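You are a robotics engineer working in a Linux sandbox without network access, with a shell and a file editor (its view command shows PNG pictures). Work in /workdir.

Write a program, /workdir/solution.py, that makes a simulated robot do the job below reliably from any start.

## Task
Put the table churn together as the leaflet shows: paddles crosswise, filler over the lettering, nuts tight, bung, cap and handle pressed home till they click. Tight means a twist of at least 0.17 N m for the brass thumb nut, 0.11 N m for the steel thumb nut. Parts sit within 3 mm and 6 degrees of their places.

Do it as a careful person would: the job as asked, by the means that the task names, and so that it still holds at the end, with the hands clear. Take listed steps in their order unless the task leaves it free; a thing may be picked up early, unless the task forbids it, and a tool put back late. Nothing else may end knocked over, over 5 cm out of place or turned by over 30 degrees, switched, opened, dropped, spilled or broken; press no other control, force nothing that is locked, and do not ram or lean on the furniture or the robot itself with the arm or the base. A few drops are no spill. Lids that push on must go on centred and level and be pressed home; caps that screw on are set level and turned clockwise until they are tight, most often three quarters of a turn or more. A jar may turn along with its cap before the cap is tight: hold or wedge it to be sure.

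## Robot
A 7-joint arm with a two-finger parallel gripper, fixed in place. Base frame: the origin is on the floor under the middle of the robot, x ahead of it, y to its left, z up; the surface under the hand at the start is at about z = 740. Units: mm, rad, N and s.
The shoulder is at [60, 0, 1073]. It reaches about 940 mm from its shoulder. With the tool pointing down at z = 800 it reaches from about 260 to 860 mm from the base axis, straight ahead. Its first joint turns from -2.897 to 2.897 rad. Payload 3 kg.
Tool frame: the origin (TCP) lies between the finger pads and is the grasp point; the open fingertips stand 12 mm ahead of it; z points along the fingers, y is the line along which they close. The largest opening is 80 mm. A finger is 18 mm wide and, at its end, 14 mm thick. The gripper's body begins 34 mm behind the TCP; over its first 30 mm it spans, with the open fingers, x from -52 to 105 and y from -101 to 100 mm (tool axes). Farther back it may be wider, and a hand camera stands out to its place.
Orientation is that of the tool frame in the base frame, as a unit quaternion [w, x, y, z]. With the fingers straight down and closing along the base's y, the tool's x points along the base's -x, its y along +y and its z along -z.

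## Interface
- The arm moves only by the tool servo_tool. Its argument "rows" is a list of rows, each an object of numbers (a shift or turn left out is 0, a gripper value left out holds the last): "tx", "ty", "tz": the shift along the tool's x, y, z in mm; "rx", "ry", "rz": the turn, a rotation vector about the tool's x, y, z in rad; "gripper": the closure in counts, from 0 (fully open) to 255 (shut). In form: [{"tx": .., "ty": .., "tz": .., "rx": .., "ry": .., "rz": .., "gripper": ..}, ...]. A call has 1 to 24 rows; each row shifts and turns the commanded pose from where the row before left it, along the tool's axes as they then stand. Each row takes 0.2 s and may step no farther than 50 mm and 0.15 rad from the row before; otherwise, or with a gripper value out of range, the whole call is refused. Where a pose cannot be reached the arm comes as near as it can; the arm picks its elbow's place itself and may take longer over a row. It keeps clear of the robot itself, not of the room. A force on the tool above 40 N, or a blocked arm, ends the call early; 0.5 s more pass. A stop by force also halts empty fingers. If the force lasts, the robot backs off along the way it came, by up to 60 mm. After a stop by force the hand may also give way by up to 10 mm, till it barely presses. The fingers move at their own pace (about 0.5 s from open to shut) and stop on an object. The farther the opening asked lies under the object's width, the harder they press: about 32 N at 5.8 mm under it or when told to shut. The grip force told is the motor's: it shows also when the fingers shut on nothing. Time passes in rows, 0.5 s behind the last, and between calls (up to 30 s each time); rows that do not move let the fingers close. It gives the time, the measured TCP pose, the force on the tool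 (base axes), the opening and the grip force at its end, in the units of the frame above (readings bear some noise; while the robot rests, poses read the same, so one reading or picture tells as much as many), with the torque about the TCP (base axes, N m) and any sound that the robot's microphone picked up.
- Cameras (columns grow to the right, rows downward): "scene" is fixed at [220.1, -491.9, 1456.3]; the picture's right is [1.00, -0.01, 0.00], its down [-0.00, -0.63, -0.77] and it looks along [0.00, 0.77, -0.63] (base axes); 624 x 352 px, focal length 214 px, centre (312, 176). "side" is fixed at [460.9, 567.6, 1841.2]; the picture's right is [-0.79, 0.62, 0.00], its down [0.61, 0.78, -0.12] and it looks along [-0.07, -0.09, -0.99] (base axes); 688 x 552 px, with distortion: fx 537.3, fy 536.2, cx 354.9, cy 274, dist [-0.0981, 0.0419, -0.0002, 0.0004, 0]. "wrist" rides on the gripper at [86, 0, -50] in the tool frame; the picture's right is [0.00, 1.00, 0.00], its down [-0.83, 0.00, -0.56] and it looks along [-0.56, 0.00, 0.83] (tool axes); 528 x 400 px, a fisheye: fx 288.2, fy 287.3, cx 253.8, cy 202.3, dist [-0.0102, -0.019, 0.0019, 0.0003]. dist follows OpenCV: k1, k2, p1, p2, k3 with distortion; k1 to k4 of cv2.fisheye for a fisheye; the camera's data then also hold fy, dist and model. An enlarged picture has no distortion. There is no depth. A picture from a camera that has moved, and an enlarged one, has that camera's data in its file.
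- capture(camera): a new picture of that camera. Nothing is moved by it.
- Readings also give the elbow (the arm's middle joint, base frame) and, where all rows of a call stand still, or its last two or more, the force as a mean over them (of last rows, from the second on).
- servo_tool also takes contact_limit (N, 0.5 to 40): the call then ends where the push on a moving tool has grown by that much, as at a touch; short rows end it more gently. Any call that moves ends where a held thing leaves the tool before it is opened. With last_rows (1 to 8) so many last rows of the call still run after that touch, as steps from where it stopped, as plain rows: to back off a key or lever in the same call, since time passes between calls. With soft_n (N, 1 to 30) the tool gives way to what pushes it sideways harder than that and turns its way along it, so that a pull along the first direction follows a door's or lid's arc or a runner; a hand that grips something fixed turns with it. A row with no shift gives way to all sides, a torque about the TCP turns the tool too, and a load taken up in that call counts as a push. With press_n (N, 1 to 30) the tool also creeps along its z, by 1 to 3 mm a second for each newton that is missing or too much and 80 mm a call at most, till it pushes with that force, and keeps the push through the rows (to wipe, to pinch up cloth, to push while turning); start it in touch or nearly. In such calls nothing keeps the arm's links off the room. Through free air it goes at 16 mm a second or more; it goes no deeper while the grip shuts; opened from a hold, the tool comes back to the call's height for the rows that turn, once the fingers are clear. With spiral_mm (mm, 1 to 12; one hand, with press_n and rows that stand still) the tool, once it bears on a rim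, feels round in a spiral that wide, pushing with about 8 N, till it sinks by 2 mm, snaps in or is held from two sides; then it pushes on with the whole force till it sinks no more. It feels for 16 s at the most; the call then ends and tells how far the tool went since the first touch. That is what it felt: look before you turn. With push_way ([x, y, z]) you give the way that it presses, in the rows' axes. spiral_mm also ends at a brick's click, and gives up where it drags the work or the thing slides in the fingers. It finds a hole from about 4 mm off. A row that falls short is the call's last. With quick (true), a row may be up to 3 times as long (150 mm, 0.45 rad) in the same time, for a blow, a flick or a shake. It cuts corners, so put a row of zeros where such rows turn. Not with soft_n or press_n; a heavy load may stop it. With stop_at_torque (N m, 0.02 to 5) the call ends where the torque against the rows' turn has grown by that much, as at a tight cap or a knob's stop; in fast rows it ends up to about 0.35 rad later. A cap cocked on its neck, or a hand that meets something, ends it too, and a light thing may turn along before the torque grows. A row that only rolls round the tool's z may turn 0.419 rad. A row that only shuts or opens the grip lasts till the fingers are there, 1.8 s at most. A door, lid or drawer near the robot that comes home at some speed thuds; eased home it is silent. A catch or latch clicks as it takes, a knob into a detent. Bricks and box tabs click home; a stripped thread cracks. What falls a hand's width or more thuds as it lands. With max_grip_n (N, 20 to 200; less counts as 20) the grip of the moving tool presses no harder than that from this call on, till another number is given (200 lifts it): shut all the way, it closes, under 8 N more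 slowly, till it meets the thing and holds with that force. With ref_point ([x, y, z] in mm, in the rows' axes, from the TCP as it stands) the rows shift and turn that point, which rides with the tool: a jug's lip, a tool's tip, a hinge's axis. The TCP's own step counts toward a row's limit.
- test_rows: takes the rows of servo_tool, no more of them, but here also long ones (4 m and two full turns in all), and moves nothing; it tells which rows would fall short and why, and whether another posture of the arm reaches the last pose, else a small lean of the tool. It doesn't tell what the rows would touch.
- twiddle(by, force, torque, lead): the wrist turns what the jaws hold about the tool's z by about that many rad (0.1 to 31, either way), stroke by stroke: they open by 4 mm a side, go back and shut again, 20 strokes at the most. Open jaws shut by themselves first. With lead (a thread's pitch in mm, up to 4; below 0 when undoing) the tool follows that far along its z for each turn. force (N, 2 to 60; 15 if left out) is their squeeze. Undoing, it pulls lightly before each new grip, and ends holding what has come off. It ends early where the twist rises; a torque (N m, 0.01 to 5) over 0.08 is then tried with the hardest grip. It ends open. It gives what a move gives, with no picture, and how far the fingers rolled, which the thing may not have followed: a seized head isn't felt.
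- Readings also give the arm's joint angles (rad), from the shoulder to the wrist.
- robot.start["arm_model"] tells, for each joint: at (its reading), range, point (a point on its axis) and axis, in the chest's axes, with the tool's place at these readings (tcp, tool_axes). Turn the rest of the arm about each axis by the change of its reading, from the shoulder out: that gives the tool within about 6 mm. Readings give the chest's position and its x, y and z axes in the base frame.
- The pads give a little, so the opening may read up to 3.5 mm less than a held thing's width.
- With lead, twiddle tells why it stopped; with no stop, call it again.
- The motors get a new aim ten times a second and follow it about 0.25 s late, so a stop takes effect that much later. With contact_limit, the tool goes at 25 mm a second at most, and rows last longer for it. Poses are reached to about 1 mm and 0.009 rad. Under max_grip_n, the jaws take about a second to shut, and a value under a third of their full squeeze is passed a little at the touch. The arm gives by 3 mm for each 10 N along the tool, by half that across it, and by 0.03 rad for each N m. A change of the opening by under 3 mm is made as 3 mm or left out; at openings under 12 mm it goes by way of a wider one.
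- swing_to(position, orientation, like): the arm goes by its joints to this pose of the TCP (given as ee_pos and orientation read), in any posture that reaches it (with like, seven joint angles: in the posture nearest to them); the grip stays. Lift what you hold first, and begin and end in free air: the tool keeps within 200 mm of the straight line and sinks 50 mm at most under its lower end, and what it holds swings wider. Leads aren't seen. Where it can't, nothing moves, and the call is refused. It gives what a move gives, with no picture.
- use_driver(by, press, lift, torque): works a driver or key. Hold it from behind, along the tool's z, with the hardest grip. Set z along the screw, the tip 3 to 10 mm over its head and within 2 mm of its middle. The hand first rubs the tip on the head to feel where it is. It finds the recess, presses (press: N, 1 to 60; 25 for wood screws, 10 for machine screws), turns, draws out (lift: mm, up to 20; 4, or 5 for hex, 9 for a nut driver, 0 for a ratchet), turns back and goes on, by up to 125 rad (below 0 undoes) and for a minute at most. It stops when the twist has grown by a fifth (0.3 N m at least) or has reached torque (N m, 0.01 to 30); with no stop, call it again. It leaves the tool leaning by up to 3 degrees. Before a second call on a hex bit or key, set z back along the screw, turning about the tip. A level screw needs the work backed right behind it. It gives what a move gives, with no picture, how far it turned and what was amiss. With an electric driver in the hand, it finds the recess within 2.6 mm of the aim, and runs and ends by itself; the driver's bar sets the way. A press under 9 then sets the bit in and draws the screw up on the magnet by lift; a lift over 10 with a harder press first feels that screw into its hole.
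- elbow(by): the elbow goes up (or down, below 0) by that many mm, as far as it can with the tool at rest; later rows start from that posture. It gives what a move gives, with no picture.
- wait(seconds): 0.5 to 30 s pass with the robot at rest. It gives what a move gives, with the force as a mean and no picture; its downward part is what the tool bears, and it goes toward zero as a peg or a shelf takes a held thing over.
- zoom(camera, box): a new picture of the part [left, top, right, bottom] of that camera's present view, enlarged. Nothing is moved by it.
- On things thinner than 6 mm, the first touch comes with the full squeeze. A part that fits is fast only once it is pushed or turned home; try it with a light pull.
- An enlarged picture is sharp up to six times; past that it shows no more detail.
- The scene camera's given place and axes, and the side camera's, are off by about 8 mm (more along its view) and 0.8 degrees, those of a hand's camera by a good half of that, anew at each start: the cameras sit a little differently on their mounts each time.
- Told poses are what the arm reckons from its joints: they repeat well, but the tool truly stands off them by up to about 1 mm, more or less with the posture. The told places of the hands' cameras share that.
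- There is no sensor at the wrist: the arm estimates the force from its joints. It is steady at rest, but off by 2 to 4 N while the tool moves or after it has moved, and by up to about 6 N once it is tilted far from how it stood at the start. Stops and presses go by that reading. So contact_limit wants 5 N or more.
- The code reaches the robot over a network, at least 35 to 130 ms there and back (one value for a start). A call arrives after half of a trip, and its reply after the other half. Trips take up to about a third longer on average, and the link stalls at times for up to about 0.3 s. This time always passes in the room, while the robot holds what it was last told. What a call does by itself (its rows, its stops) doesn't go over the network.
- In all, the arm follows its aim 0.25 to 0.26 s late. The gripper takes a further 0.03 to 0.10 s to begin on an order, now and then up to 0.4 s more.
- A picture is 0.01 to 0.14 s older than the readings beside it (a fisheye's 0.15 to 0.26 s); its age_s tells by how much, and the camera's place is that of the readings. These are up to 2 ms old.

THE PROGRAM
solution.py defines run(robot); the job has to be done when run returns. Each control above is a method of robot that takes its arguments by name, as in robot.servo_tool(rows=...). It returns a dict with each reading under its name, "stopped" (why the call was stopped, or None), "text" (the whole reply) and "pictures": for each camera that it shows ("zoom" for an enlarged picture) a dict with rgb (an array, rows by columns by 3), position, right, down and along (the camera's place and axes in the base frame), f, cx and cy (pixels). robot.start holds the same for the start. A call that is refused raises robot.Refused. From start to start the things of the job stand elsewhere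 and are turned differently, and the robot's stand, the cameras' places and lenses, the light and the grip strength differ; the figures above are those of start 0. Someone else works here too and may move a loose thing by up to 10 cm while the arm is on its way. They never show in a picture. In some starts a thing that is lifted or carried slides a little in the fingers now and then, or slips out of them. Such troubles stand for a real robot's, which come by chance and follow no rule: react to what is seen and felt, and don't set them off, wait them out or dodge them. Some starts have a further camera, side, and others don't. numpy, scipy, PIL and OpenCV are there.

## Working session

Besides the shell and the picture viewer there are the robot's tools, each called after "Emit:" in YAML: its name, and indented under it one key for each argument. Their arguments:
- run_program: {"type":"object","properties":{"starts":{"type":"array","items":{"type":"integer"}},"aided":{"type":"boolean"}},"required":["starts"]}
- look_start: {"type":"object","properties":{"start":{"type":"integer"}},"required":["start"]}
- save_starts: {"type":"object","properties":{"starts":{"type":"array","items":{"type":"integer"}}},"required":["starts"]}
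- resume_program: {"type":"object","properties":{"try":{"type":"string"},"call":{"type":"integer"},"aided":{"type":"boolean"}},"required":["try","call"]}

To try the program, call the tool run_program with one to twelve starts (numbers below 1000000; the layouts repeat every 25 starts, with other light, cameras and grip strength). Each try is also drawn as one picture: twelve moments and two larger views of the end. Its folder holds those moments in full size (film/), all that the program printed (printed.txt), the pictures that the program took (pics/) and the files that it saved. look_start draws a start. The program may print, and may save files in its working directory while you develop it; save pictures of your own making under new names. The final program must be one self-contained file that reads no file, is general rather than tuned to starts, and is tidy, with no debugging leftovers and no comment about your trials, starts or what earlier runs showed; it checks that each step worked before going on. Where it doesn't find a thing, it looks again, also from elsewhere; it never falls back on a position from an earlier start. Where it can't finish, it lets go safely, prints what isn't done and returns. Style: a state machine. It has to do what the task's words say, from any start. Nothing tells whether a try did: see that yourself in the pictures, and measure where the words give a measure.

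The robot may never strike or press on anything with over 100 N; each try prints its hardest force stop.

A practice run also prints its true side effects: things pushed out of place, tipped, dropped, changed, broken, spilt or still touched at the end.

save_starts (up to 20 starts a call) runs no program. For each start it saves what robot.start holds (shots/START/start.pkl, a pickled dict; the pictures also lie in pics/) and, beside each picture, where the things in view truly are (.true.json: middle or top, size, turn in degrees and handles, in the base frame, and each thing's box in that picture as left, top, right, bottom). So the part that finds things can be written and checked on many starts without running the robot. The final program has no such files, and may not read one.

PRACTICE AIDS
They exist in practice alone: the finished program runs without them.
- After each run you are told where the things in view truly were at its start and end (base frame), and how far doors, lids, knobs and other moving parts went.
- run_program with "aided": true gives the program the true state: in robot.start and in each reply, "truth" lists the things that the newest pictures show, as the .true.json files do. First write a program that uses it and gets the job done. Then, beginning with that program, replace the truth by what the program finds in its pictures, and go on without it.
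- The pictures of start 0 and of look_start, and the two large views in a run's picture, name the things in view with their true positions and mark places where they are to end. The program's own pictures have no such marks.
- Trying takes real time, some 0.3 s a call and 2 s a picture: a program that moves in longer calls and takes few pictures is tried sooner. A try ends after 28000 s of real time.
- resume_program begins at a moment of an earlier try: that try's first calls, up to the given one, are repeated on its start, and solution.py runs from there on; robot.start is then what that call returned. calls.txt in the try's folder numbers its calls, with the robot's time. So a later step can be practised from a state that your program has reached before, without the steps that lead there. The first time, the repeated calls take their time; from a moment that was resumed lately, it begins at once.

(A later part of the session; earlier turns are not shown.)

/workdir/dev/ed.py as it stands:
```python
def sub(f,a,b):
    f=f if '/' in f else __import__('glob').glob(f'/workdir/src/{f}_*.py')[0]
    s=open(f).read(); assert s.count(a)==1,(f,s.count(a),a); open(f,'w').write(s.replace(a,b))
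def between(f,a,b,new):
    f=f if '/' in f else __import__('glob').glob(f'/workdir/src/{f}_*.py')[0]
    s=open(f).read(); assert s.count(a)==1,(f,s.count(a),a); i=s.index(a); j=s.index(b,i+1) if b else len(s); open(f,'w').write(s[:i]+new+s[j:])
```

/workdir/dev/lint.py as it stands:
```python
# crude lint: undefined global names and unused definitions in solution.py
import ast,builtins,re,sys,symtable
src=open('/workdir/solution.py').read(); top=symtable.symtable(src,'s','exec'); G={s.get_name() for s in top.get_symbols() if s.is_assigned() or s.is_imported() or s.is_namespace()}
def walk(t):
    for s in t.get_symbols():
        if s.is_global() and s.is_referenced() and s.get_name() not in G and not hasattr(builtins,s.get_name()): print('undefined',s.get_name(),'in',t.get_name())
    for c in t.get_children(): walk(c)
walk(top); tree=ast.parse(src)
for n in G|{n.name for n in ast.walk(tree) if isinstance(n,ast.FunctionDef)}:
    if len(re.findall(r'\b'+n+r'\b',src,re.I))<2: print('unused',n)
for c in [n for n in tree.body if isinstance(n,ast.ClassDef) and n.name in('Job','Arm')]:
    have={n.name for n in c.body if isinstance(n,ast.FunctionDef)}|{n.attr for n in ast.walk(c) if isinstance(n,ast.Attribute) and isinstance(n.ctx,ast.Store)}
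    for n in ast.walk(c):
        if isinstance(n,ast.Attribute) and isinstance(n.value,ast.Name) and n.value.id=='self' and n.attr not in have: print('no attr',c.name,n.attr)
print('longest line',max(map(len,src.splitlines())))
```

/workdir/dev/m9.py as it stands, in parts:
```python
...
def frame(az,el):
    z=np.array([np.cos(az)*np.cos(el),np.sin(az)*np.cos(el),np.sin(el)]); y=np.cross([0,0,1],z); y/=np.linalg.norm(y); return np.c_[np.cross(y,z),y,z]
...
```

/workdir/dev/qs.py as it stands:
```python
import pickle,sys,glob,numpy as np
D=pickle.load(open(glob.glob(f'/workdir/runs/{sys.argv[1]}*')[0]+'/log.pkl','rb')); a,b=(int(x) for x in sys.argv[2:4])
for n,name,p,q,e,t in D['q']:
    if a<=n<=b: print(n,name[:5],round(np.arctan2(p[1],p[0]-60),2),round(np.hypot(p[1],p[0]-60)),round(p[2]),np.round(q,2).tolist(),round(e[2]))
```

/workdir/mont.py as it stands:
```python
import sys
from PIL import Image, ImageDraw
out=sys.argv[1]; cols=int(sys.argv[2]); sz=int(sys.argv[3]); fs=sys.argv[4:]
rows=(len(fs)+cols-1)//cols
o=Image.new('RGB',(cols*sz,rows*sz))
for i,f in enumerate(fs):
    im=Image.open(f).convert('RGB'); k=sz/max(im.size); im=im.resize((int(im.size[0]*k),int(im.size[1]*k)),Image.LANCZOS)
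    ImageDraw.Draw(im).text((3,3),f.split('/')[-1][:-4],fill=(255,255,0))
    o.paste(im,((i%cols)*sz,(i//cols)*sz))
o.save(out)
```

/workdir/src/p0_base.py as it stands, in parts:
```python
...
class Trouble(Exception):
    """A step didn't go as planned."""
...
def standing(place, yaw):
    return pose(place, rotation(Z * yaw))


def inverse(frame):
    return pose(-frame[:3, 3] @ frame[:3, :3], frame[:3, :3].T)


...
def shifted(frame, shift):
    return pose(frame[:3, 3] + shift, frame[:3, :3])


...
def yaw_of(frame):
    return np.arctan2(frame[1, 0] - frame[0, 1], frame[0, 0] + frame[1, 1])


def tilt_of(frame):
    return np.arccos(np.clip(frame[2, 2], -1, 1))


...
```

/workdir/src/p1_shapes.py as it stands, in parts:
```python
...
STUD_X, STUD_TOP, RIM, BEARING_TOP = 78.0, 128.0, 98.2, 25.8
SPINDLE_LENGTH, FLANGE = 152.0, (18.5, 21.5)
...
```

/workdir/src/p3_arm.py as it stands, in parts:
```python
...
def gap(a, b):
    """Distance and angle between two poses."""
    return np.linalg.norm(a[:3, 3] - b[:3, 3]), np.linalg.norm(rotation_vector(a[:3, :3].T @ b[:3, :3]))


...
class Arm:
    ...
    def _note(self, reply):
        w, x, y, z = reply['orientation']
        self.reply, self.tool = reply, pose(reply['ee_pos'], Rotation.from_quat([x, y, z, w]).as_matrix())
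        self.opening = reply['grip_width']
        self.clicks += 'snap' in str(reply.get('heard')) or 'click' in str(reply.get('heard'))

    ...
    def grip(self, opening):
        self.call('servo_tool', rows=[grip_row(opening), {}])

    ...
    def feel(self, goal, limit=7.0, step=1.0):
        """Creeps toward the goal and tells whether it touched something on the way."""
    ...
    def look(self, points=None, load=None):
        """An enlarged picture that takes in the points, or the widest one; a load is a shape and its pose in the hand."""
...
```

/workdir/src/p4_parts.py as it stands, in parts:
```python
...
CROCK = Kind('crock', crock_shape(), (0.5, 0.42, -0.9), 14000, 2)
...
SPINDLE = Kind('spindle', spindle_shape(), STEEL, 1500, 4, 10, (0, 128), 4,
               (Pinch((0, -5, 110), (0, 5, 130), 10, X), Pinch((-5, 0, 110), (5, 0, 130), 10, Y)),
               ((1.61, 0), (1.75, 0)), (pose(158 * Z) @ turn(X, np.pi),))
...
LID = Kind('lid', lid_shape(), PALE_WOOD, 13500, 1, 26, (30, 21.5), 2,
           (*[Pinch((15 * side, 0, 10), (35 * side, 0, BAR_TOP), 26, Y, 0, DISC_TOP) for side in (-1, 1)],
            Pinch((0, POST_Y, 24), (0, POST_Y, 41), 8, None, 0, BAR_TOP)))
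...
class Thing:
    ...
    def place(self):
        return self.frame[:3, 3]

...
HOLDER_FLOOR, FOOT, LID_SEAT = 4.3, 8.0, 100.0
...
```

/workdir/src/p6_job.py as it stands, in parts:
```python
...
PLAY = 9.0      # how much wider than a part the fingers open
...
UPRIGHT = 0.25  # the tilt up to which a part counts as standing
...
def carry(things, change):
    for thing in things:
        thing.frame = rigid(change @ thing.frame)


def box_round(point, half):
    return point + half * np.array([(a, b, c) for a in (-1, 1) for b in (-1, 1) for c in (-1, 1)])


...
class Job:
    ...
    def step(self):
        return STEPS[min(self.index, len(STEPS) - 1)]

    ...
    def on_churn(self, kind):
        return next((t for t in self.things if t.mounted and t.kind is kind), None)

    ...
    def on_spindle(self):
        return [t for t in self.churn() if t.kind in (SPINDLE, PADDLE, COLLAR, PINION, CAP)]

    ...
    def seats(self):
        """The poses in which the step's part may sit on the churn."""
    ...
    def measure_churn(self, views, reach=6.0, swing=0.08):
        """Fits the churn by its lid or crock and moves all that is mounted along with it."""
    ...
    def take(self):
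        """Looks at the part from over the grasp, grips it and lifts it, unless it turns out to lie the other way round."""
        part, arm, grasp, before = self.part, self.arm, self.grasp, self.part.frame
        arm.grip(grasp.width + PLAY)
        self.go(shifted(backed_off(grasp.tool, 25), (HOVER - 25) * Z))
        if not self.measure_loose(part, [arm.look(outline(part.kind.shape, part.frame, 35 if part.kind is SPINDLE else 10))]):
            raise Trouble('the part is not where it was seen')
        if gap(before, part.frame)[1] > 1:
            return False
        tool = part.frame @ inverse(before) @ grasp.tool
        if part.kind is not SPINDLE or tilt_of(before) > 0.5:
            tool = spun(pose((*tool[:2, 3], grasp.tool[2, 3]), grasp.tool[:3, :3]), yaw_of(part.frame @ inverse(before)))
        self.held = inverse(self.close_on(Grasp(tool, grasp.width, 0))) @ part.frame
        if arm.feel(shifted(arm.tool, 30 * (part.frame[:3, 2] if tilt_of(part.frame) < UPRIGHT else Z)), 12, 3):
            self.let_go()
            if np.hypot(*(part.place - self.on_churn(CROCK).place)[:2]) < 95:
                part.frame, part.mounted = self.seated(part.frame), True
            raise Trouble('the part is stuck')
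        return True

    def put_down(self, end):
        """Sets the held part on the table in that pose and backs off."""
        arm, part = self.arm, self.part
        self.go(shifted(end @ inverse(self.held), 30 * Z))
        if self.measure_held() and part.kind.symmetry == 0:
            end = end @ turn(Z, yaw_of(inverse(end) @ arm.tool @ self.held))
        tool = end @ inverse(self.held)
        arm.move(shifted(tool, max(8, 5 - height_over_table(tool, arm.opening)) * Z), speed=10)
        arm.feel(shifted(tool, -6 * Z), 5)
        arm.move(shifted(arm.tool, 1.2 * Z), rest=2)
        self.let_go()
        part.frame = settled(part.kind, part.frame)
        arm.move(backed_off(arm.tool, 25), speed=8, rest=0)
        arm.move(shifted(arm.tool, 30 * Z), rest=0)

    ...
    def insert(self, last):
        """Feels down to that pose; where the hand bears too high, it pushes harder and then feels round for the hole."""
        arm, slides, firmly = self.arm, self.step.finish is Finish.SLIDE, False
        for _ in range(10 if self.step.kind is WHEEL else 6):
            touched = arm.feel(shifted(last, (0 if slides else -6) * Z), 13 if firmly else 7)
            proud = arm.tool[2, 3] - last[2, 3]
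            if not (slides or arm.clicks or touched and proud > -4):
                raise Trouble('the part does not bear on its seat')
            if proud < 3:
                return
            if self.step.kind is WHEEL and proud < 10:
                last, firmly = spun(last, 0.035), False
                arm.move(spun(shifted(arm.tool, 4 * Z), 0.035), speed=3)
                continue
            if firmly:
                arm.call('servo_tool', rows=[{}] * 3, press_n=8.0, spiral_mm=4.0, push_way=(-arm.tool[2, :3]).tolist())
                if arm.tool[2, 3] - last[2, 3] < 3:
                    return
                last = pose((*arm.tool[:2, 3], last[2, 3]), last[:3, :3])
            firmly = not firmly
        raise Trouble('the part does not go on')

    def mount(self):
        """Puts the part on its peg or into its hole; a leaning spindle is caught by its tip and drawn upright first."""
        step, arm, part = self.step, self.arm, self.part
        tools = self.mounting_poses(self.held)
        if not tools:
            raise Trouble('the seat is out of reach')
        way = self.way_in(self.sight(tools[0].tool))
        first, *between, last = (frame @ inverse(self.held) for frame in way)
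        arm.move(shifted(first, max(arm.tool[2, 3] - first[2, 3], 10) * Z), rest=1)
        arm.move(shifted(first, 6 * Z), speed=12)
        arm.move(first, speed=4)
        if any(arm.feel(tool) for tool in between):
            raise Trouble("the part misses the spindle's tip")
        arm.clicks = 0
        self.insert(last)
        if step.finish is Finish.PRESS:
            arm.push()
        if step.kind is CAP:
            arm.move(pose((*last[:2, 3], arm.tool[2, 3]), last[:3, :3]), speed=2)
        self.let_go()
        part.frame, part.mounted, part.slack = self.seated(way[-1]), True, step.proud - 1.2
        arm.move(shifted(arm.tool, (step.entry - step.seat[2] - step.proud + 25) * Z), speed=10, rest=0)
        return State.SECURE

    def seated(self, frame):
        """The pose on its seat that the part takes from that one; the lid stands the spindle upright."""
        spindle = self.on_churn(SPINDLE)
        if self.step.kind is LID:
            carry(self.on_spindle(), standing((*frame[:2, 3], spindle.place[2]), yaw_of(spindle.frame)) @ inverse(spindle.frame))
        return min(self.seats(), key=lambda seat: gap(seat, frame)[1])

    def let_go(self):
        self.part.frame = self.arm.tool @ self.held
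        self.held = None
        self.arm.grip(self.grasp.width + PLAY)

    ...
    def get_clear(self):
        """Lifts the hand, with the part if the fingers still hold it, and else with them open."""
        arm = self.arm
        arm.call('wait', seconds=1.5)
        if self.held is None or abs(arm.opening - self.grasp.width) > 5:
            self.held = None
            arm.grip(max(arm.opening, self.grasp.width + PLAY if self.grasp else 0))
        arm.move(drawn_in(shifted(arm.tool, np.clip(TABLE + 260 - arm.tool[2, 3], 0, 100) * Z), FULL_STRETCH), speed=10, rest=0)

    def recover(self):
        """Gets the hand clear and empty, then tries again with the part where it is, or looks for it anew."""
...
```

```bash
cd /workdir/runs/032_start14; awk '/== restage \[second brass/{f=1} f' log.txt | cut -c1-260 | head -70; cd ../../dev; python3 qs.py 032_start14 436 458
```

```text
== restage [second brass nut] call 305 t=706 wall=640
   #306 servo_tool  [155] p=[553.7, 315.7, 963.3] F=[0.3, 0.7, -0.8] M=[-0.26, 0.1, 0.03] w=32.7  
   fit#309 brass nut 0.61 [483.08 712.89 739.55] yaw -0.0 tilt 0.0 (0.1s)
   fit#309 brass nut 0.30 [483.46 713.26 753.99] yaw -136.7 tilt 180.0 (0.1s)
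   #312 servo_tool  [255] p=[482.8, 712.1, 755.6] F=[0.7, 0.3, 0.3] M=[-0.23, 0.07, -0.01] w=21.8  
   fit#315 brass nut 0.73 [333.25 533.76 770.57] yaw 67.5 tilt 0.1 (0.1s)
   held True [ -3.82  -0.08 -15.57] yaw -39.9 tilt 13.9 rot [-0.001  0.002  0.   ] moved [ 0.75 -0.58 -0.21]
   #317 servo_tool {'contact_limit': 5}  p=[332.7, 534.1, 756.0] F=[0.6, 1.3, -2.4] M=[-0.31, 0.15, 0.16] w=21.8  stopped in row 12: TOUCH
   #319 servo_tool  [155] p=[332.6, 534.1, 756.7] F=[1.5, 2.1, -2.9] M=[-0.34, 0.24, 0.09] w=31.7  
== pick [second brass nut] call 321 t=740 wall=666
   #322 servo_tool  [155] p=[333.9, 528.5, 811.6] F=[0.4, 0.5, -1.2] M=[-0.21, 0.11, -0.08] w=31.7  
   fit#325 brass nut 0.61 [332.25 534.21 739.95] yaw 67.6 tilt 0.0 (0.1s)
   fit#325 brass nut 0.27 [332.18 536.14 754.47] yaw 104.0 tilt 180.0 (0.1s)
   #328 servo_tool  [255] p=[332.1, 534.2, 755.6] F=[2.2, 1.4, -1.2] M=[-0.38, 0.3, 0.07] w=21.4  
== mount [second brass nut] call 329 t=754 wall=675
   fit#334 brass nut 0.66 [677.98 449.11 885.18] yaw 45.3 tilt 0.5 (0.1s)
   held True [ -0.28  -0.13 -15.83] yaw -15.2 tilt 0.3 rot [0.005 0.004 0.   ] moved [0.26 0.02 0.17]
   fit#332 lid 0.68 [612.73 396.6  839.47] yaw -119.8 tilt 0.1 (0.3s)
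   #339 servo_tool {'contact_limit': 7}  p=[651.9, 465.0, 882.3] F=[-0.2, -0.2, -1.9] M=[-0.19, 0.17, 0.13] w=21.4  stopped in row 9: TOUCH
   proud [ 0.4 -0.8  0.1]
second brass nut: the part does not bear on its seat
== recover [second brass nut] call 340 t=774 wall=701
   #341 wait {'seconds': 1.5}  p=[651.8, 464.4, 873.3] F=[-2.6, -5.8, 7.1] M=[-0.15, 0.24, 0.12] w=21.4  
   fit#346 brass nut 0.70 [276.94 560.8  769.47] yaw 68.0 tilt 1.9 (0.1s)
   held True [  0.27  -0.13 -16.13] yaw -15.2 tilt 1.4 rot [-0.001 -0.025 -0.   ] moved [-0.55  0.    0.31]
   #348 servo_tool {'contact_limit': 5}  p=[277.5, 559.9, 755.8] F=[0.4, -0.9, -0.2] M=[-0.11, 0.1, -0.08] w=21.4  stopped in row 12: TOUCH
   #350 servo_tool  [155] p=[277.7, 559.8, 756.6] F=[0.6, -0.8, -0.6] M=[-0.13, 0.11, -0.06] w=31.7  
   fit#355 lid 0.69 [613.26 399.07 839.75] yaw -119.2 tilt 0.0 (0.2s)
== pick [second brass nut] call 355 t=807 wall=738
   #356 servo_tool  [155] p=[595.4, 413.7, 1002.8] F=[1.7, 0.2, 0.8] M=[0.04, 0.28, -0.17] w=31.7  
   fit#360 brass nut 0.59 [277.91 559.51 739.56] yaw 67.9 tilt 0.0 (0.1s)
   fit#360 brass nut 0.27 [277.55 561.75 753.64] yaw 157.4 tilt 180.0 (0.1s)
   #363 servo_tool  [255] p=[278.2, 559.3, 755.8] F=[1.1, 0.7, 0.0] M=[-0.32, 0.23, 0.12] w=22.1  
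== mount [second brass nut] call 364 t=828 wall=750
   fit#369 brass nut 0.67 [677.08 452.27 885.45] yaw 30.7 tilt 0.4 (0.1s)
   held True [  0.06  -0.08 -16.15] yaw -29.9 tilt 0.3 rot [0.005 0.005 0.   ] moved [ 0.18 -0.23  0.  ]
   fit#367 lid 0.67 [613.41 398.87 839.4 ] yaw -119.2 tilt 0.1 (0.2s)
   #374 servo_tool {'contact_limit': 7}  p=[651.6, 467.4, 881.8] F=[1.7, 0.2, -1.0] M=[-0.27, 0.35, 0.08] w=22.1  stopped in row 10: TOUCH
   proud [ 0.2 -0.1  0.3]
second brass nut: the part does not bear on its seat
== recover [second brass nut] call 375 t=848 wall=773
   #376 wait {'seconds': 1.5}  p=[651.6, 467.7, 873.7] F=[-1.7, -3.0, 9.4] M=[-0.48, 0.33, 0.02] w=22.1  
   fit#381 brass nut 0.69 [221.28 577.8  769.71] yaw 67.8 tilt 1.9 (0.1s)
   held True [  0.07  -0.16 -16.39] yaw -29.9 tilt 1.5 rot [ 0.005 -0.03   0.   ] moved [-0.02 -0.08  0.24]
   #383 servo_tool {'contact_limit': 5}  p=[219.9, 578.7, 756.0] F=[0.0, 2.0, -1.8] M=[-0.41, 0.12, -0.04] w=22.1  stopped in row 12: TOUCH
   #385 servo_tool  [155] p=[219.9, 578.5, 757.0] F=[0.7, 3.0, -2.7] M=[-0.48, 0.18, -0.04] w=31.0  
   fit#390 lid 0.70 [613.44 400.82 839.82] yaw -118.7 tilt 0.0 (0.3s)
== pick [second brass nut] call 390 t=883 wall=804
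   #391 servo_tool  [155] p=[589.9, 392.1, 1001.8] F=[-1.1, 1.0, -0.3] M=[-0.15, -0.07, -0.15] w=31.0  
   fit#395 brass nut 0.60 [219.79 578.5  740.05] yaw 67.8 tilt 0.0 (0.1s)
   fit#395 brass nut 0.26 [219.75 579.12 754.25] yaw 141.8 tilt 180.0 (0.1s)
   #398 servo_tool  [255] p=[220.1, 578.1, 756.4] F=[0.2, 1.0, -1.8] M=[-0.17, 0.07, 0.07] w=22.1  
== mount [second brass nut] call 399 t=904 wall=816
   fit#404 brass nut 0.66 [677.42 453.92 885.73] yaw 31.2 tilt 0.3 (0.1s)
   held True [  0.26  -0.02 -16.47] yaw -29.8 tilt 0.1 rot [-0.    -0.001  0.   ] moved [ 0.18 -0.27  0.12]
   fit#402 lid 0.67 [613.45 400.55 839.37] yaw -118.7 tilt 0.1 (0.3s)
   #409 servo_tool {'contact_limit': 7}  p=[651.4, 469.2, 882.5] F=[2.2, 0.7, -0.9] M=[-0.3, 0.44, 0.01] w=22.1  stopped in row 9: TOUCH
   proud [0.1 0.1 0.2]
second brass nut: the part does not bear on its seat
== recover [second brass nut] call 410 t=925 wall=840
   #411 wait {'seconds': 1.5}  p=[651.0, 469.9, 873.9] F=[-2.3, -2.8, 8.5] M=[-0.5, 0.35, -0.02] w=22.1  
   fit#416 brass nut 0.70 [183.37 546.61 769.65] yaw 67.8 tilt 3.1 (0.1s)
   held True [  0.66   0.05 -16.65] yaw -29.8 tilt 2.9 rot [-0.007 -0.05   0.   ] moved [-0.4   0.07  0.18]
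   #418 servo_tool {'contact_limit': 5}  p=[182.2, 546.4, 756.3] F=[0.3, 0.7, 1.4] M=[-0.33, 0.17, 0.01] w=22.1  stopped in row 12: TOUCH
   #420 servo_tool  [155] p=[182.1, 546.8, 757.2] F=[0.6, 0.9, 0.5] M=[-0.27, 0.14, -0.01] w=32.0  
   fit#425 lid 0.73 [614.9  404.4  839.73] yaw -118.4 tilt 0.0 (0.3s)
== pick [second brass nut] call 425 t=960 wall=872
   #426 servo_tool  [155] p=[592.6, 387.7, 1001.4] F=[-0.1, 2.0, 0.8] M=[-0.42, 0.13, -0.05] w=32.0  
   fit#431 brass nut 0.62 [182.54 546.35 739.92] yaw 67.8 tilt 0.0 (0.1s)
   fit#431 brass nut 0.26 [182.14 548.33 754.44] yaw 83.8 tilt 180.0 (0.1s)
436 servo 1.35 560 902 [0.82, 0.32, 0.53, 2.18, -0.25, 0.7, -0.18] 1350
437 servo 0.71 747 902 [0.54, 0.82, 0.24, 1.3, -0.19, 1.03, -0.27] 1231
439 servo 0.64 770 902 [0.5, 0.92, 0.22, 1.12, -0.19, 1.12, -0.35] 1201
442 servo 0.68 757 902 [0.52, 0.86, 0.23, 1.22, -0.2, 1.08, -0.3] 1217
443 servo 0.68 757 892 [0.52, 0.88, 0.23, 1.22, -0.2, 1.06, -0.3] 1214
444 servo 0.68 758 886 [0.52, 0.88, 0.23, 1.23, -0.2, 1.04, -0.31] 1212
445 servo 0.68 758 882 [0.52, 0.89, 0.22, 1.22, -0.2, 1.05, -0.3] 1209
446 servo 0.68 758 873 [0.52, 0.9, 0.22, 1.22, -0.2, 1.03, -0.3] 1205
447 wait 0.68 758 873 [0.52, 0.9, 0.22, 1.22, -0.2, 1.03, -0.3] 1205
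448 servo 0.68 759 967 [0.52, 0.8, 0.24, 1.17, -0.18, 1.19, -0.32] 1237
449 servo 1.35 579 968 [0.8, 0.25, 0.57, 2.08, -0.17, 0.85, -0.23] 1362
450 wait 1.35 579 968 [0.8, 0.25, 0.57, 2.08, -0.17, 0.86, -0.23] 1362
451 servo 1.35 579 968 [0.8, 0.25, 0.57, 2.08, -0.17, 0.86, -0.23] 1362
452 servo 1.35 579 1000 [0.78, 0.2, 0.58, 2.05, -0.13, 0.93, -0.26] 1370
453 servo 1.35 579 1000 [0.78, 0.2, 0.58, 2.05, -0.13, 0.93, -0.26] 1370
454 servo 1.35 579 1090 [0.76, 0.09, 0.6, 1.93, -0.05, 1.13, -0.31] 1381
455 swing 1.35 570 1090 [1.09, 0.05, 0.26, 1.95, -0.02, 1.13, -0.79] 1384
456 servo 1.97 567 1091 [1.49, 0.14, 0.68, 1.91, -0.63, 1.34, -1.11] 1377
457 elbow 1.97 567 1091 [1.49, 0.14, 0.68, 1.91, -0.63, 1.34, -1.11] 1377
458 servo 1.97 568 1053 [1.56, 0.17, 0.6, 1.96, -0.66, 1.26, -1.06] 1373
```

View /workdir/runs/032_start14/film.png

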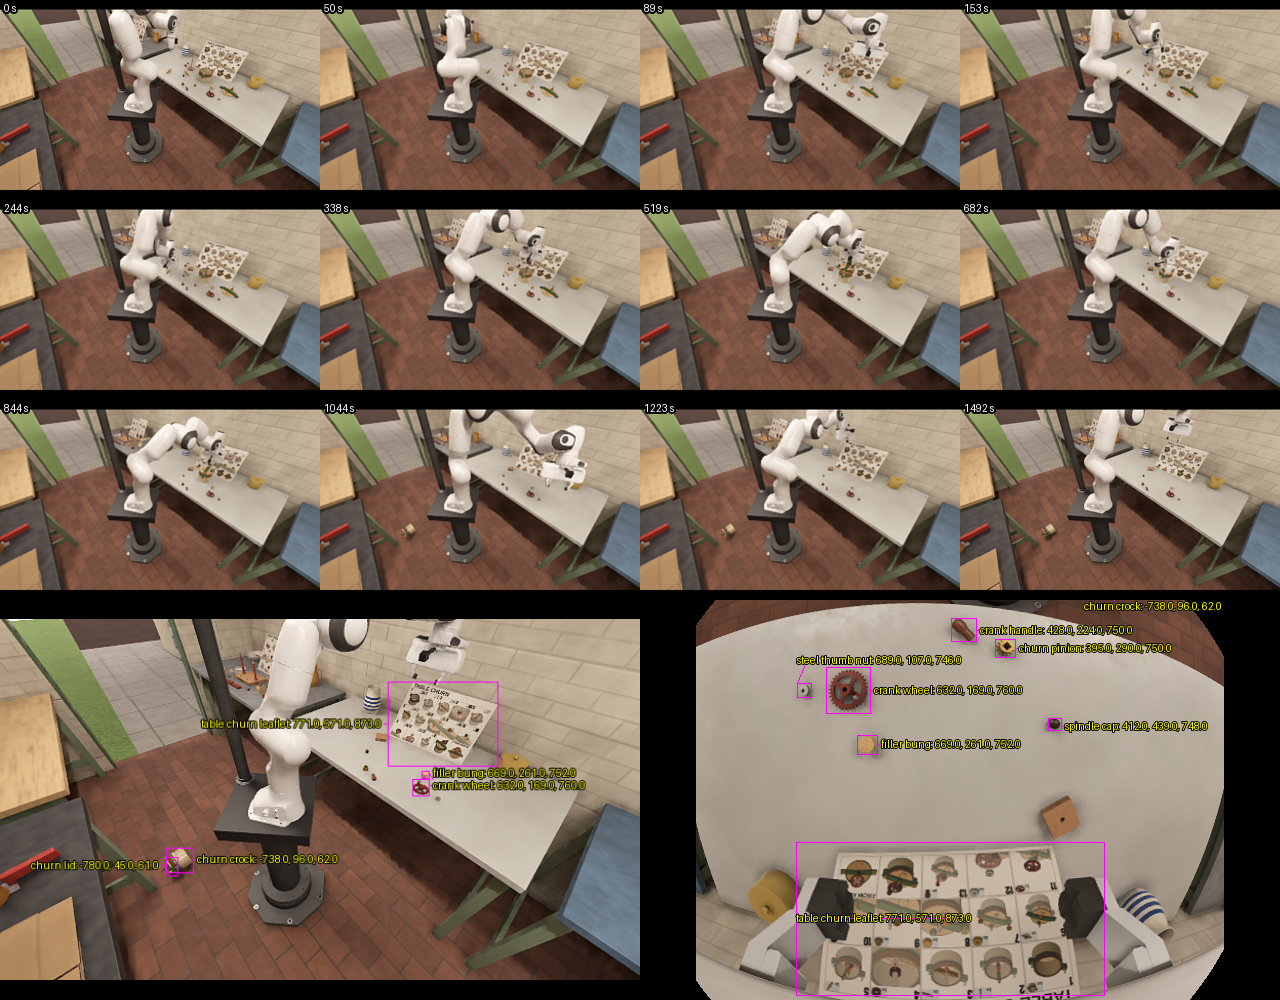

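```bash
cd /workdir/runs/032_start14; grep -E "#44[0-9] |proud" log.txt | tail -8 | cut -c1-260; ls | grep -v jpg | grep -v map; sed -n 444,452p calls.txt | cut -c1-420; grep -h -B1 -A3 "proud" ../03[02]*/log.txt | grep -E "contact_limit': 13" | cut -c1-150 | head -20
```

```text
   proud [ 0.4 -0.8  0.1]
   proud [ 0.2 -0.1  0.3]
   proud [0.1 0.1 0.2]
   fit#440 brass nut 0.67 [677.92 459.28 885.93] yaw 31.6 tilt 0.0 (0.1s)
   #445 servo_tool {'contact_limit': 7}  p=[651.3, 473.6, 882.5] F=[-0.2, 0.3, -1.5] M=[-0.28, 0.17, -0.15] w=22.1  stopped in row 9: TOUCH
   proud [ 0.2 -0.2 -0. ]
   #447 wait {'seconds': 1.5}  p=[651.2, 473.8, 873.3] F=[-3.5, -5.5, 8.8] M=[-0.2, 0.28, 0.02] w=21.8  
   #449 servo_tool   p=[188.6, 564.7, 967.6] F=[1.1, 0.9, -0.5] M=[-0.11, 0.15, 0.1] w=0.0  stopped in row 14: the held thing left the tool; the commanded pose is now the measured one
calls.txt
film
film.png
log.pkl
log.txt
pics
printed.txt
solution.py
444 998.0 s servo_tool
445 1000.3 s servo_tool
446 1004.1 s servo_tool
447 1006.2 s wait
448 1009.5 s servo_tool
449 1012.9 s servo_tool
450 1015.0 s wait
451 1016.2 s servo_tool
452 1018.0 s servo_tool
   #594 servo_tool {'contact_limit': 13}  p=[602.0, 426.2, 904.5] F=[-1.3, 0.4, 1.1] M=[0.07, -0.07, -0.13] w=19.9  stopped in row 10: TOUCH
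```

```bash
cd /workdir/dev; cat > e9.py <<'E'
from ed import *
sub('p6','''            touched = arm.feel(shifted(last, (0 if slides else -6) * Z), 13 if firmly else 7)
''','''            arm.feel(shifted(last, (0 if slides else -7) * Z), 13 if firmly else 7)
''')
sub('p6','''            if not (slides or arm.clicks or touched and proud > -4):
''','''            if proud < -4 and not arm.clicks:
''')
between('p6','''        if arm.feel(shifted(arm.tool, 30 * (part.frame[:3, 2]''','''    def put_down''','''        self.lift()
        return True

    def at_churn(self):
        """Whether the held part is on the churn or just over it."""
        offset = (self.arm.tool @ self.held)[:3, 3] - self.on_churn(CROCK).place
        return np.hypot(*offset[:2]) < 95 and offset[2] < FOOT + SPINDLE_LENGTH

    def churn_stands(self):
        """Whether one picture from where the hand is shows the churn standing on the table."""
        points = box_round(self.on_churn(CROCK).place + RIM * Z, np.array([70, 70, 20]))
        return self.measure_churn([self.arm.look(points, (self.part.kind.shape, self.held))])

    def lift(self):
        """Lifts the held part a little; one that sticks or brings the churn along is left where it was."""
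        arm, part, start, at_churn = self.arm, self.part, self.arm.tool, self.at_churn()
        way = (start @ self.held)[:3, 2] if tilt_of(start @ self.held) < UPRIGHT else Z
        watched = at_churn and self.churn_stands()
        if arm.feel(shifted(start, 30 * way), 12, 3) or watched and not self.churn_stands():
            arm.feel(start, 12, 2)
            self.let_go()
            if at_churn:
                part.frame, part.mounted = self.seated(part.frame), True
            raise Trouble('the part is stuck')

''')
sub('p6','''            arm.grip(max(arm.opening, self.grasp.width + PLAY if self.grasp else 0))
''','''            arm.grip(max(arm.opening, self.grasp.width + PLAY if self.grasp else 0))
        elif self.at_churn():
            self.lift()
''')
E
python3 e9.py; cat build.py; cat > jam.py <<'E'
# ---- practice only: goes into the recovery with the nut jammed on its stud
_thaw=thaw
def thaw(robot,st):
    job=_thaw(robot,st); job.arm._note(robot.start); return job
E
python3 build.py dbg.py jam.py resume=032_start14:6:recover:3 stop=7:find
```

```text
# build.py [extra files] [resume=RUN:STEP:STATE[:k]] [stop=STEP:STATE]
import glob,sys,pickle,base64
src=''.join(open(f).read() for f in sorted(glob.glob('/workdir/src/p[0-9]_*.py'))).rstrip()+'\n'
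for extra in sys.argv[1:]:
    if extra.startswith('resume='):
        run,step,state,*k=extra[7:].split(':'); run=glob.glob(f'/workdir/runs/{run}*')[0]
        m=[m for m in pickle.load(open(run+'/log.pkl','rb'))['marks'] if (m['step'],m['state'])==(int(step),state)][int(k[0]) if k else 0]
        src+=f"\nRESUME=({m['n']},{state!r},{base64.b64encode(m['blob'])!r})\n"; print('resume',run.split('/')[-1],'call',m['n'])
    elif extra.startswith('stop='):
        step,state=extra[5:].split(':'); src+=f"\nSTOP=({step},{state!r})\n"
    else: src+='\n\n'+open('/workdir/dev/'+extra).read()
open('/workdir/solution.py','w').write(src); compile(src,'solution.py','exec'); print(len(src.splitlines()),'lines')
resume 032_start14 call 446
2194 lines
```

Emit:
resume_program:
  try: "032_start14"
  call: 446
  aided: true

```text
start 14: the program ran to its end; ended at 1717 s after 164 calls; force stops 0; side effects: none; picture: runs/033_start14/film.png
truly, at the start (base frame, mm): churn crock middle [613.0, 396.0, 804.0], turned -119.0 degrees; churn spindle middle [501.0, 584.0, 821.0], turned 4.0 degrees; churn paddle middle [447.0, 493.0, 752.0], turned 109.0 degrees; churn paddle middle [254.0, 508.0, 752.0], turned 60.0 degrees; paddle collar middle [450.0, 657.0, 747.0], turned 106.0 degrees; churn lid middle [808.0, 217.0, 767.0], turned -52.0 degrees; churn pinion middle [395.0, 290.0, 750.0], turned 0.0 degrees; crank wheel middle [632.0, 169.0, 760.0], turned 106.0 degrees; brass thumb nut middle [485.0, 712.0, 747.0], turned 104.0 degrees; brass thumb nut middle [512.0, 282.0, 747.0], turned -2.0 degrees; spindle cap middle [412.0, 439.0, 748.0], turned -169.0 degrees; steel thumb nut middle [689.0, 107.0, 746.0], turned -92.0 degrees; crank handle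 middle [428.0, 224.0, 750.0], turned 91.0 degrees; filler bung middle [669.0, 261.0, 752.0], turned 147.0 degrees; spindle holder middle [502.0, 588.0, 749.0], turned -11.0 degrees
truly, at the end (base frame, mm): churn crock middle [627.0, 430.0, 804.0], turned -121.0 degrees; churn spindle middle [627.0, 429.0, 824.0], turned -31.0 degrees; churn paddle middle [627.0, 430.0, 820.0], turned -32.0 degrees; churn paddle middle [627.0, 429.0, 782.0], turned 59.0 degrees; paddle collar middle [627.0, 430.0, 801.0], turned 90.0 degrees; churn lid middle [627.0, 430.0, 867.0], turned -122.0 degrees; churn pinion middle [395.0, 290.0, 750.0], turned 0.0 degrees; crank wheel middle [632.0, 169.0, 760.0], turned 106.0 degrees; brass thumb nut middle [667.0, 497.0, 859.0], turned 57.0 degrees; brass thumb nut middle [587.0, 363.0, 859.0], turned 8.0 degrees; spindle cap middle [412.0, 439.0, 748.0], turned -169.0 degrees; steel thumb nut middle [689.0, 107.0, 746.0], turned -92.0 degrees; crank handle middle [428.0, 224.0, 750.0], turned 91.0 degrees; filler bung middle [669.0, 261.0, 752.0], turned 147.0 degrees; table churn leaflet middle [771.0, 571.0, 873.0], turned -39.0 degrees; spindle holder middle [502.0, 588.0, 749.0], turned -11.0 degrees
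#452 second brass nut: the part is stuck
#517 second brass nut: the nut does not get tight wall=1768 rss=238
```

```bash
cd /workdir/runs/033_start14; cut -c1-235 log.txt | head -70; ls *.jpg | head -30 | tr '\n' ' '
```

```text
== recover [second brass nut] call 446 t=0 wall=791
   #447 wait {'seconds': 1.5}  p=[651.1, 473.7, 873.3] F=[-3.6, -5.7, 8.8] M=[-0.18, 0.27, 0.02] w=21.8  
   fit#448 lid 0.76 [614.75 404.18 839.47] yaw -118.2 tilt 0.0 (0.2s)
   fit#450 lid 0.22 [613.97 410.66 840.07] yaw -118.3 tilt 0.0 (0.2s)
   #451 servo_tool {'contact_limit': 12}  p=[651.6, 476.0, 896.0] F=[1.1, 2.9, -6.8] M=[-0.23, 0.13, 0.1] w=21.4  stopped in row 6: TOUCH
   #452 servo_tool  [155] p=[651.3, 474.0, 895.3] F=[-0.1, 1.0, -1.7] M=[-0.18, 0.04, 0.07] w=31.7  
second brass nut: the part is stuck
== recover [second brass nut] call 452 t=1013 wall=813
   #453 wait {'seconds': 1.5}  p=[651.3, 474.0, 895.3] F=[-0.2, 0.9, -1.7] M=[-0.17, 0.03, 0.08] w=31.7  
   #454 servo_tool  [154] p=[651.3, 474.0, 895.3] F=[-0.2, 1.1, -1.8] M=[-0.18, 0.02, 0.08] w=31.7  
== rework [second brass nut] call 455 t=1019 wall=817
   fit#458 lid 0.29 [619.46 416.52 839.81] yaw -118.5 tilt 0.0 (0.2s)
   fit#462 lid 0.67 [626.35 429.84 839.71] yaw -118.4 tilt 0.0 (5.1s)
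   fit#466 lid 0.74 [626.5  430.05 839.94] yaw -118.5 tilt 0.0 (0.3s)
   fit#469 brass nut 0.51 [661.66 498.53 859.1 ] yaw 31.5 tilt 1.0 (0.2s)
   check brass nut [-1.76  0.97  7.56] yaw -0.0 tilt 1.0
   fit#473 brass nut 0.62 [662.88 498.   857.72] yaw 31.5 tilt 0.5 (0.2s)
   check brass nut [-0.99 -0.12  6.18] yaw 0.0 tilt 0.5
   fit#478 brass nut 0.56 [662.91 498.16 856.58] yaw 31.5 tilt 0.5 (0.2s)
   check brass nut [-0.89 -0.    5.04] yaw 0.0 tilt 0.5
== secure [second brass nut] call 481 t=1080 wall=861
   fit#485 lid 0.68 [626.54 430.19 839.94] yaw -118.5 tilt 0.0 (0.3s)
   #486 servo_tool  [152] p=[620.7, 413.8, 1001.8] F=[-0.1, 1.4, -1.0] M=[-0.36, -0.04, 0.08] w=31.7  
   #490 servo_tool {'contact_limit': 5}  p=[663.5, 498.3, 873.9] F=[0.3, 1.8, 0.4] M=[-0.4, 0.01, 0.05] w=31.7  stopped in row 14: TOUCH
second brass nut: the nut does not get tight
== recover [second brass nut] call 517 t=1263 wall=1134
   #518 wait {'seconds': 1.5}  p=[664.6, 498.7, 874.5] F=[1.5, 0.2, -1.5] M=[-0.29, 0.24, -0.04] w=34.6  
   #519 servo_tool  [145] p=[664.5, 498.7, 874.5] F=[1.4, 0.3, -1.6] M=[-0.3, 0.24, -0.04] w=34.6  
== rework [second brass nut] call 520 t=1269 wall=1138
   fit#523 lid 0.71 [626.07 430.68 839.47] yaw -119.9 tilt 0.0 (0.3s)
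   fit#528 brass nut 0.60 [663.88 498.72 853.48] yaw 30.1 tilt 0.1 (0.3s)
   check brass nut [-0.73  0.92  2.42] yaw 0.0 tilt 0.1
== secure [second brass nut] call 531 t=1299 wall=1158
   fit#535 lid 0.70 [625.71 430.78 839.72] yaw -119.9 tilt 0.0 (0.2s)
   #536 servo_tool  [152] p=[607.6, 416.5, 1002.0] F=[0.1, 0.9, -0.8] M=[-0.23, 0.01, -0.13] w=31.7  
   #540 servo_tool {'contact_limit': 5}  p=[663.9, 498.8, 874.3] F=[-0.7, 1.2, -0.5] M=[-0.38, -0.07, 0.01] w=31.7  stopped in row 12: TOUCH
   #565 twiddle {'by': 2.0, 'force': 25.0, 'torque': 0.1955, 'lead': 0.05}  p=[665.1, 498.8, 875.7] F=[0.8, -0.9, 0.0] M=[-0.19, 0.1, 0.04] w=34.6 {'fingers rolled': 1.117, 'strokes': 3} the twist at the wrist rose to the torque asked 
   fit#571 lid 0.70 [626.14 431.92 839.84] yaw -120.6 tilt 0.0 (0.3s)
   #572 servo_tool  [152] p=[643.7, 414.9, 1002.6] F=[1.4, 0.4, -1.8] M=[-0.22, 0.31, 0.13] w=33.7  
   #576 servo_tool {'contact_limit': 5}  p=[586.6, 364.8, 875.2] F=[1.3, 0.8, -0.5] M=[-0.19, 0.26, 0.0] w=33.7  stopped in row 10: TOUCH
   #590 twiddle {'by': 2.0, 'force': 25.0, 'torque': 0.1955, 'lead': 0.05}  p=[586.2, 364.5, 875.8] F=[0.9, 0.1, -2.7] M=[-0.07, 0.21, 0.08] w=34.6 {'fingers rolled': 0.297, 'strokes': 2} the twist at the wrist rose to the torque asked
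== check [second brass nut] call 593 t=1668 wall=1732
   fit#596 lid 0.71 [626.01 431.31 839.63] yaw -121.4 tilt 0.0 (0.2s)
   fit#600 brass nut 0.62 [665.59 498.23 851.41] yaw 28.6 tilt 0.2 (0.2s)
   check brass nut [-0.78  0.82  0.19] yaw -0.0 tilt 0.2
   fit#607 brass nut 0.61 [586.   363.9  851.53] yaw -1.4 tilt 0.7 (0.3s)
   check brass nut [ 0.67 -0.83  0.29] yaw 0.0 tilt 0.6
f0448_lid.jpg f0450_lid.jpg f0458_lid.jpg f0462_lid.jpg f0466_lid.jpg f0469_brass.jpg f0471_brass.jpg f0473_brass.jpg f0475_brass.jpg f0478_brass.jpg f0481_brass.jpg f0485_lid.jpg f0523_lid.jpg f0528_brass.jpg f0531_brass.jpg f0535_lid.jpg f0571_lid.jpg f0596_lid.jpg f0600_brass.jpg f0603_brass.jpg f0607_brass.jpg f0610_brass.jpg 
```

```bash
cd /workdir/dev; cat > e9.py <<'E'
from ed import *
sub('p6','''            arm.feel(start, 12, 2)
            self.let_go()
            if at_churn:
                part.frame, part.mounted = self.seated(part.frame), True
''','''            arm.feel(start, 28, 1.5)
            self.let_go()
            if at_churn:
                self.note_mounted(part.frame)
''')
sub('p6','''        part.frame, part.mounted, part.slack = self.seated(way[-1]), True, step.proud - 1.2
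''','''        self.note_mounted(way[-1])
''')
sub('p6','''        step, arm, part = self.step, self.arm, self.part
        tools = self.mounting_poses''','''        step, arm = self.step, self.arm
        tools = self.mounting_poses''')
between('p6','    def seated(self, frame):','    def let_go','''    def note_mounted(self, frame):
        """Takes the part to be on the seat nearest to that pose; the lid stands the spindle upright."""
        part, spindle = self.part, self.on_churn(SPINDLE)
        if part.kind is LID:
            carry(self.on_spindle(), standing((*frame[:2, 3], spindle.place[2]), yaw_of(spindle.frame)) @ inverse(spindle.frame))
        part.frame = min(self.seats(), key=lambda seat: gap(seat, frame)[1])
        part.mounted, part.slack = True, self.step.proud - 1.2

''')
E
python3 e9.py; python3 build.py; python3 lint.py; python3 build.py dbg.py; cd ../runs; for r in 032_start11 032_start12 032_start13 032_start16 032_start24; do echo "-- $r"; grep -E "proud" $r/log.txt | sed 's/proud//' | tr -d '\n' | tr -s ' '; echo; grep -B3 -A2 "not where it was seen" $r/log.txt | grep -E "fit|seen" | cut -c1-120;  grep -c swing_to $r/log.txt; done
```

```text
2056 lines
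longest line 143
2185 lines
-- 032_start11
 [ 0.7 -0.1 0.1] [-0.5 -0.2 -0.4] [ 0.6 0.6 -0.5] [ 0. -0.6 -0.5] [-0.2 -0.1 0.2] [ 0. 0.2 -0.6] [0. 0.1 0.3] [0.1 0.6 1.9] [-0.3 0.6 0.4] [0.4 0.8 0.3] [ 0.2 -0.2 -0.4] [-0.1 -0.3 -1.3] [ 0.2 1. -1.9]
   fit#615 handle 0.23 [596.78 222.92 740.07] yaw 155.4 tilt 0.0 (0.1s)
handle: the part is not where it was seen
2
-- 032_start12
 [ 0.2 -0.2 -0.3] [-0.7 -1.2 -0.3] [ 0.4 0.7 -0.1] [-0. 0.1 -0.4] [ 1.1 -0. 1. ] [0.6 0.3 0.3] [ 0.1 -0.2 -0.2] [-0. 0.3 1.4] [-0.9 0. 0.7] [0.4 0.1 0. ] [ 0.1 -0.3 0.8] [-0.2 0.7 -0.2] [ 0.6 0.4 -1. ]
2
-- 032_start13
 [0.1 0.1 0.1] [ 0.3 0.7 -1. ] [-0.5 -0.7 -0.7] [-0.7 -0.3 -0.5] [ 0.3 -0. 0.3] [-0.1 -0.5 -0.2] [ 0.1 -0.1 0.2] [0.5 0.6 1.7] [ 0.3 -0.2 0.3] [-0.3 0.6 0.2] [ 0.7 -0.6 1. ] [ 0. -0.3 0. ] [-0. 0.2 -0.5]
   fit#110 paddle 0.04 [125.25 695.   739.92] yaw 87.9 tilt 0.0 (0.2s)
first paddle: the part is not where it was seen
   fit#700 handle 0.41 [804.04 276.07 747.21] yaw -98.0 tilt 89.2 (0.2s)
handle: the part is not where it was seen
3
-- 032_start16
 [0.5 0.1 0. ] [-0.3 0.5 0. ] [ 0.7 0.3 -0.7] [ 0.3 -0.2 -0.5] [-0.3 0.2 0.8] [-0.2 -0.1 0.4] [-0.4 -0.6 -0.1] [0.8 0.8 1.9] [0.7 0.7 0.6] [ 1.4 1.6 -0.1] [0.3 0.3 1. ] [-0.3 -0.4 -0.4] [ 0.6 1.1 -0.8]
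   fit#142 collar 0.20 [429.63 535.88 740.76] yaw 0.0 tilt 0.0 (0.2s)
collar: the part is not where it was seen
2
-- 032_start24
 [ 0. -0.1 0.3] [-0.3 -0. -0.3] [ 0.4 0.7 -0.3] [-0.2 -0.1 -1.1] [0.1 0.2 0.4] [ 0.2 -0.9 -0. ] [-0.7 -0.2 0.2] [0.3 0.2 1.7] [-0.9 -0.8 -0. ] [ 0.3 1.6 -0.5] [-0.1 -0.5 1.1] [-0.1 0.2 -0.3] [ 0.4 0.1 -1.5]
   fit#231 lid 0.09 [664.4  299.74 739.26] yaw -65.6 tilt 0.0 (0.3s)
lid: the part is not where it was seen
2
```

```bash
cd /workdir/runs; awk '/\[handle\]/{f=1} f' 032_start11/log.txt | cut -c1-190 | head -42; echo; awk '/\[handle\]/{f=1} f' 032_start13/log.txt | cut -c1-190 | head -14; cd ..; python3 mont.py pics/m.png 2 500 runs/032_start11/f0615_handle.jpg runs/032_start13/f0700_handle.jpg
```

```text
== restage [handle] call 590 t=1523 wall=1697
   #591 servo_tool  [159] p=[607.8, 426.6, 1005.8] F=[-0.7, -1.6, 1.9] M=[-0.04, -0.23, 0.03] w=29.9  
   fit#596 handle 0.62 [471.69 221.6  746.42] yaw 41.7 tilt 83.1 (0.2s)
   #599 servo_tool  [255] p=[492.6, 239.2, 756.0] F=[0.1, -1.0, 1.8] M=[-0.06, -0.19, -0.15] w=19.2  
   fit#605 handle 0.67 [601.71 222.29 773.26] yaw 155.3 tilt 17.6 (0.1s)
   held True [ 25.26  -0.1  -12.47] yaw -179.9 tilt 74.1 rot [ 0.006 -0.004 -0.   ] moved [ 0.16  0.63 -1.38]
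   #607 servo_tool {'contact_limit': 5}  p=[597.0, 224.7, 770.4] F=[1.2, -5.5, 2.7] M=[0.25, 0.06, -0.28] w=19.2  stopped in row 12: TOUCH
   #609 servo_tool  [159] p=[597.1, 224.9, 771.2] F=[1.5, -5.4, 2.0] M=[0.13, 0.06, -0.4] w=30.4  
== pick [handle] call 611 t=1569 wall=1727
   #612 servo_tool  [159] p=[615.7, 216.3, 814.9] F=[1.7, -5.2, 0.0] M=[0.31, 0.09, -0.47] w=30.4  
   fit#615 handle 0.23 [596.78 222.92 740.07] yaw 155.4 tilt 0.0 (0.1s)
handle: the part is not where it was seen
== recover [handle] call 615 t=1576 wall=1731
   #616 wait {'seconds': 1.5}  p=[594.6, 226.0, 818.9] F=[0.0, -2.8, 1.7] M=[0.4, -0.08, -0.01] w=30.4  
   #617 servo_tool  [158] p=[594.6, 226.0, 818.9] F=[0.1, -2.9, 1.6] M=[0.4, -0.04, -0.01] w=30.4  
== survey [handle] call 618 t=1582 wall=1734
   #619 servo_tool  [0] p=[594.5, 225.6, 919.3] F=[-0.8, -1.8, 1.4] M=[0.09, -0.29, 0.03] w=79.6  
   #621 swing_to {'q': [0.358, 0.052, 0.042, 1.955, 0.003, 1.134, -0.808]}  p=[585.2, 221.8, 1090.2] F=[0.3, -2.8, 2.0] M=[0.08, -0.11, 0.13] w=79.6  
   fit#649 lid 0.62 [543.41 422.98 840.2 ] yaw -99.3 tilt 0.0 (0.3s)
   patch#652 A=1468 [586. 234.] ('crank handle', 3) [ 0.45  0.33 -0.87] handle=0.36/t1.5 0.4s
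== restage [handle] call 652 t=1640 wall=1773
   #653 servo_tool  [159] p=[568.0, 180.6, 1051.3] F=[0.7, -0.6, 2.0] M=[-0.07, -0.06, 0.02] w=30.4  
   fit#657 handle 0.62 [604.89 220.52 746.47] yaw 151.4 tilt 82.1 (0.3s)
   #660 servo_tool  [255] p=[579.0, 234.2, 753.9] F=[-0.4, -2.1, 1.3] M=[0.21, 0.0, -0.01] w=19.2  
   fit#665 handle 0.68 [628.57 247.46 779.65] yaw -137.8 tilt 88.4 (0.1s)
   held True [29.4  -0.08 -6.29] yaw 179.3 tilt 83.7 rot [-0.002 -0.031 -0.   ] moved [-0.23 -0.27 -1.34]
   #667 servo_tool {'contact_limit': 5}  p=[605.6, 227.9, 753.8] F=[-0.6, -3.1, 2.1] M=[0.05, -0.14, 0.05] w=19.2  stopped in row 12: TOUCH
   #669 servo_tool  [159] p=[605.9, 227.6, 754.6] F=[-0.8, -3.0, 1.5] M=[0.05, -0.13, -0.02] w=30.2  
== restage [handle] call 671 t=1681 wall=1803
   #672 servo_tool  [159] p=[604.8, 227.3, 809.6] F=[-0.6, -2.7, 2.5] M=[0.15, -0.23, -0.01] w=30.2  
   fit#675 handle 0.64 [628.84 249.11 747.98] yaw -137.1 tilt 85.7 (0.3s)
   #678 servo_tool  [255] p=[605.8, 228.0, 757.2] F=[-0.1, -3.9, 2.5] M=[0.36, -0.12, 0.13] w=19.5  
   fit#683 handle 0.74 [612.03 234.73 771.34] yaw 132.5 tilt 1.8 (0.1s)
   held True [ 22.75  -0.08 -22.3 ] yaw 179.0 tilt 56.6 rot [-0.001  0.028 -0.   ] moved [ 0.92  0.28 -0.19]
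   #685 servo_tool {'contact_limit': 5}  p=[617.3, 228.9, 771.3] F=[1.1, -5.5, 3.6] M=[0.02, 0.03, -0.41] w=19.5  stopped in row 10: TOUCH
   #687 servo_tool  [159] p=[617.2, 229.1, 772.2] F=[1.1, -5.8, 3.1] M=[0.1, -0.1, -0.37] w=30.4  
== pick [handle] call 689 t=1713 wall=1827
   #690 servo_tool  [159] p=[631.2, 214.3, 816.3] F=[1.0, -5.7, 2.1] M=[0.16, 0.04, -0.39] w=30.4  
   fit#693 handle 0.59 [612.94 232.93 738.97] yaw 132.4 tilt 0.0 (0.2s)
   #696 servo_tool  [255] p=[612.8, 232.7, 774.9] F=[-0.5, -2.5, 2.7] M=[0.19, -0.06, 0.01] w=19.5  
== mount [handle] call 697 t=1728 wall=1837
   fit#702 handle 0.61 [547.68 455.11 921.15] yaw 136.1 tilt 0.5 (0.2s)

== restage [handle] call 695 t=1657 wall=1713
   #696 servo_tool  [159] p=[456.1, 549.4, 1000.9] F=[-1.7, 0.7, 1.4] M=[-0.1, -0.31, -0.01] w=29.0  
   fit#700 handle 0.41 [804.04 276.07 747.21] yaw -98.0 tilt 89.2 (0.2s)
handle: the part is not where it was seen
== recover [handle] call 700 t=1670 wall=1720
   #701 wait {'seconds': 1.5}  p=[801.8, 228.5, 797.9] F=[-2.0, -1.6, 1.4] M=[0.08, 0.01, 0.14] w=29.0  
   #702 servo_tool  [159] p=[801.8, 228.5, 797.9] F=[-1.9, -1.5, 1.3] M=[0.08, 0.02, 0.13] w=29.0  
== survey [handle] call 703 t=1676 wall=1723
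   #704 servo_tool  [0] p=[801.5, 228.7, 897.4] F=[-0.5, -1.1, -0.4] M=[0.02, 0.03, -0.13] w=79.9  
   #706 swing_to {'q': [0.096, 0.052, 0.208, 1.955, -0.014, 1.133, -0.789]}  p=[604.9, 168.1, 1089.9] F=[1.1, 1.2, 1.7] M=[0.12, 0.32, -0.02] w=79.9  
   fit#737 lid 0.77 [396.29 522.18 839.89] yaw -46.2 tilt 0.0 (0.3s)
   patch#740 A=1264 [800. 251.] ('crank handle', 2) [ 0.42  0.31 -0.89] handle=0.61/t1.5 0.4s
== restage [handle] call 740 t=1741 wall=1768
   #741 servo_tool  [159] p=[741.1, 127.2, 1027.2] F=[-0.4, 1.6, 1.2] M=[-0.14, -0.06, -0.1] w=30.4  
```

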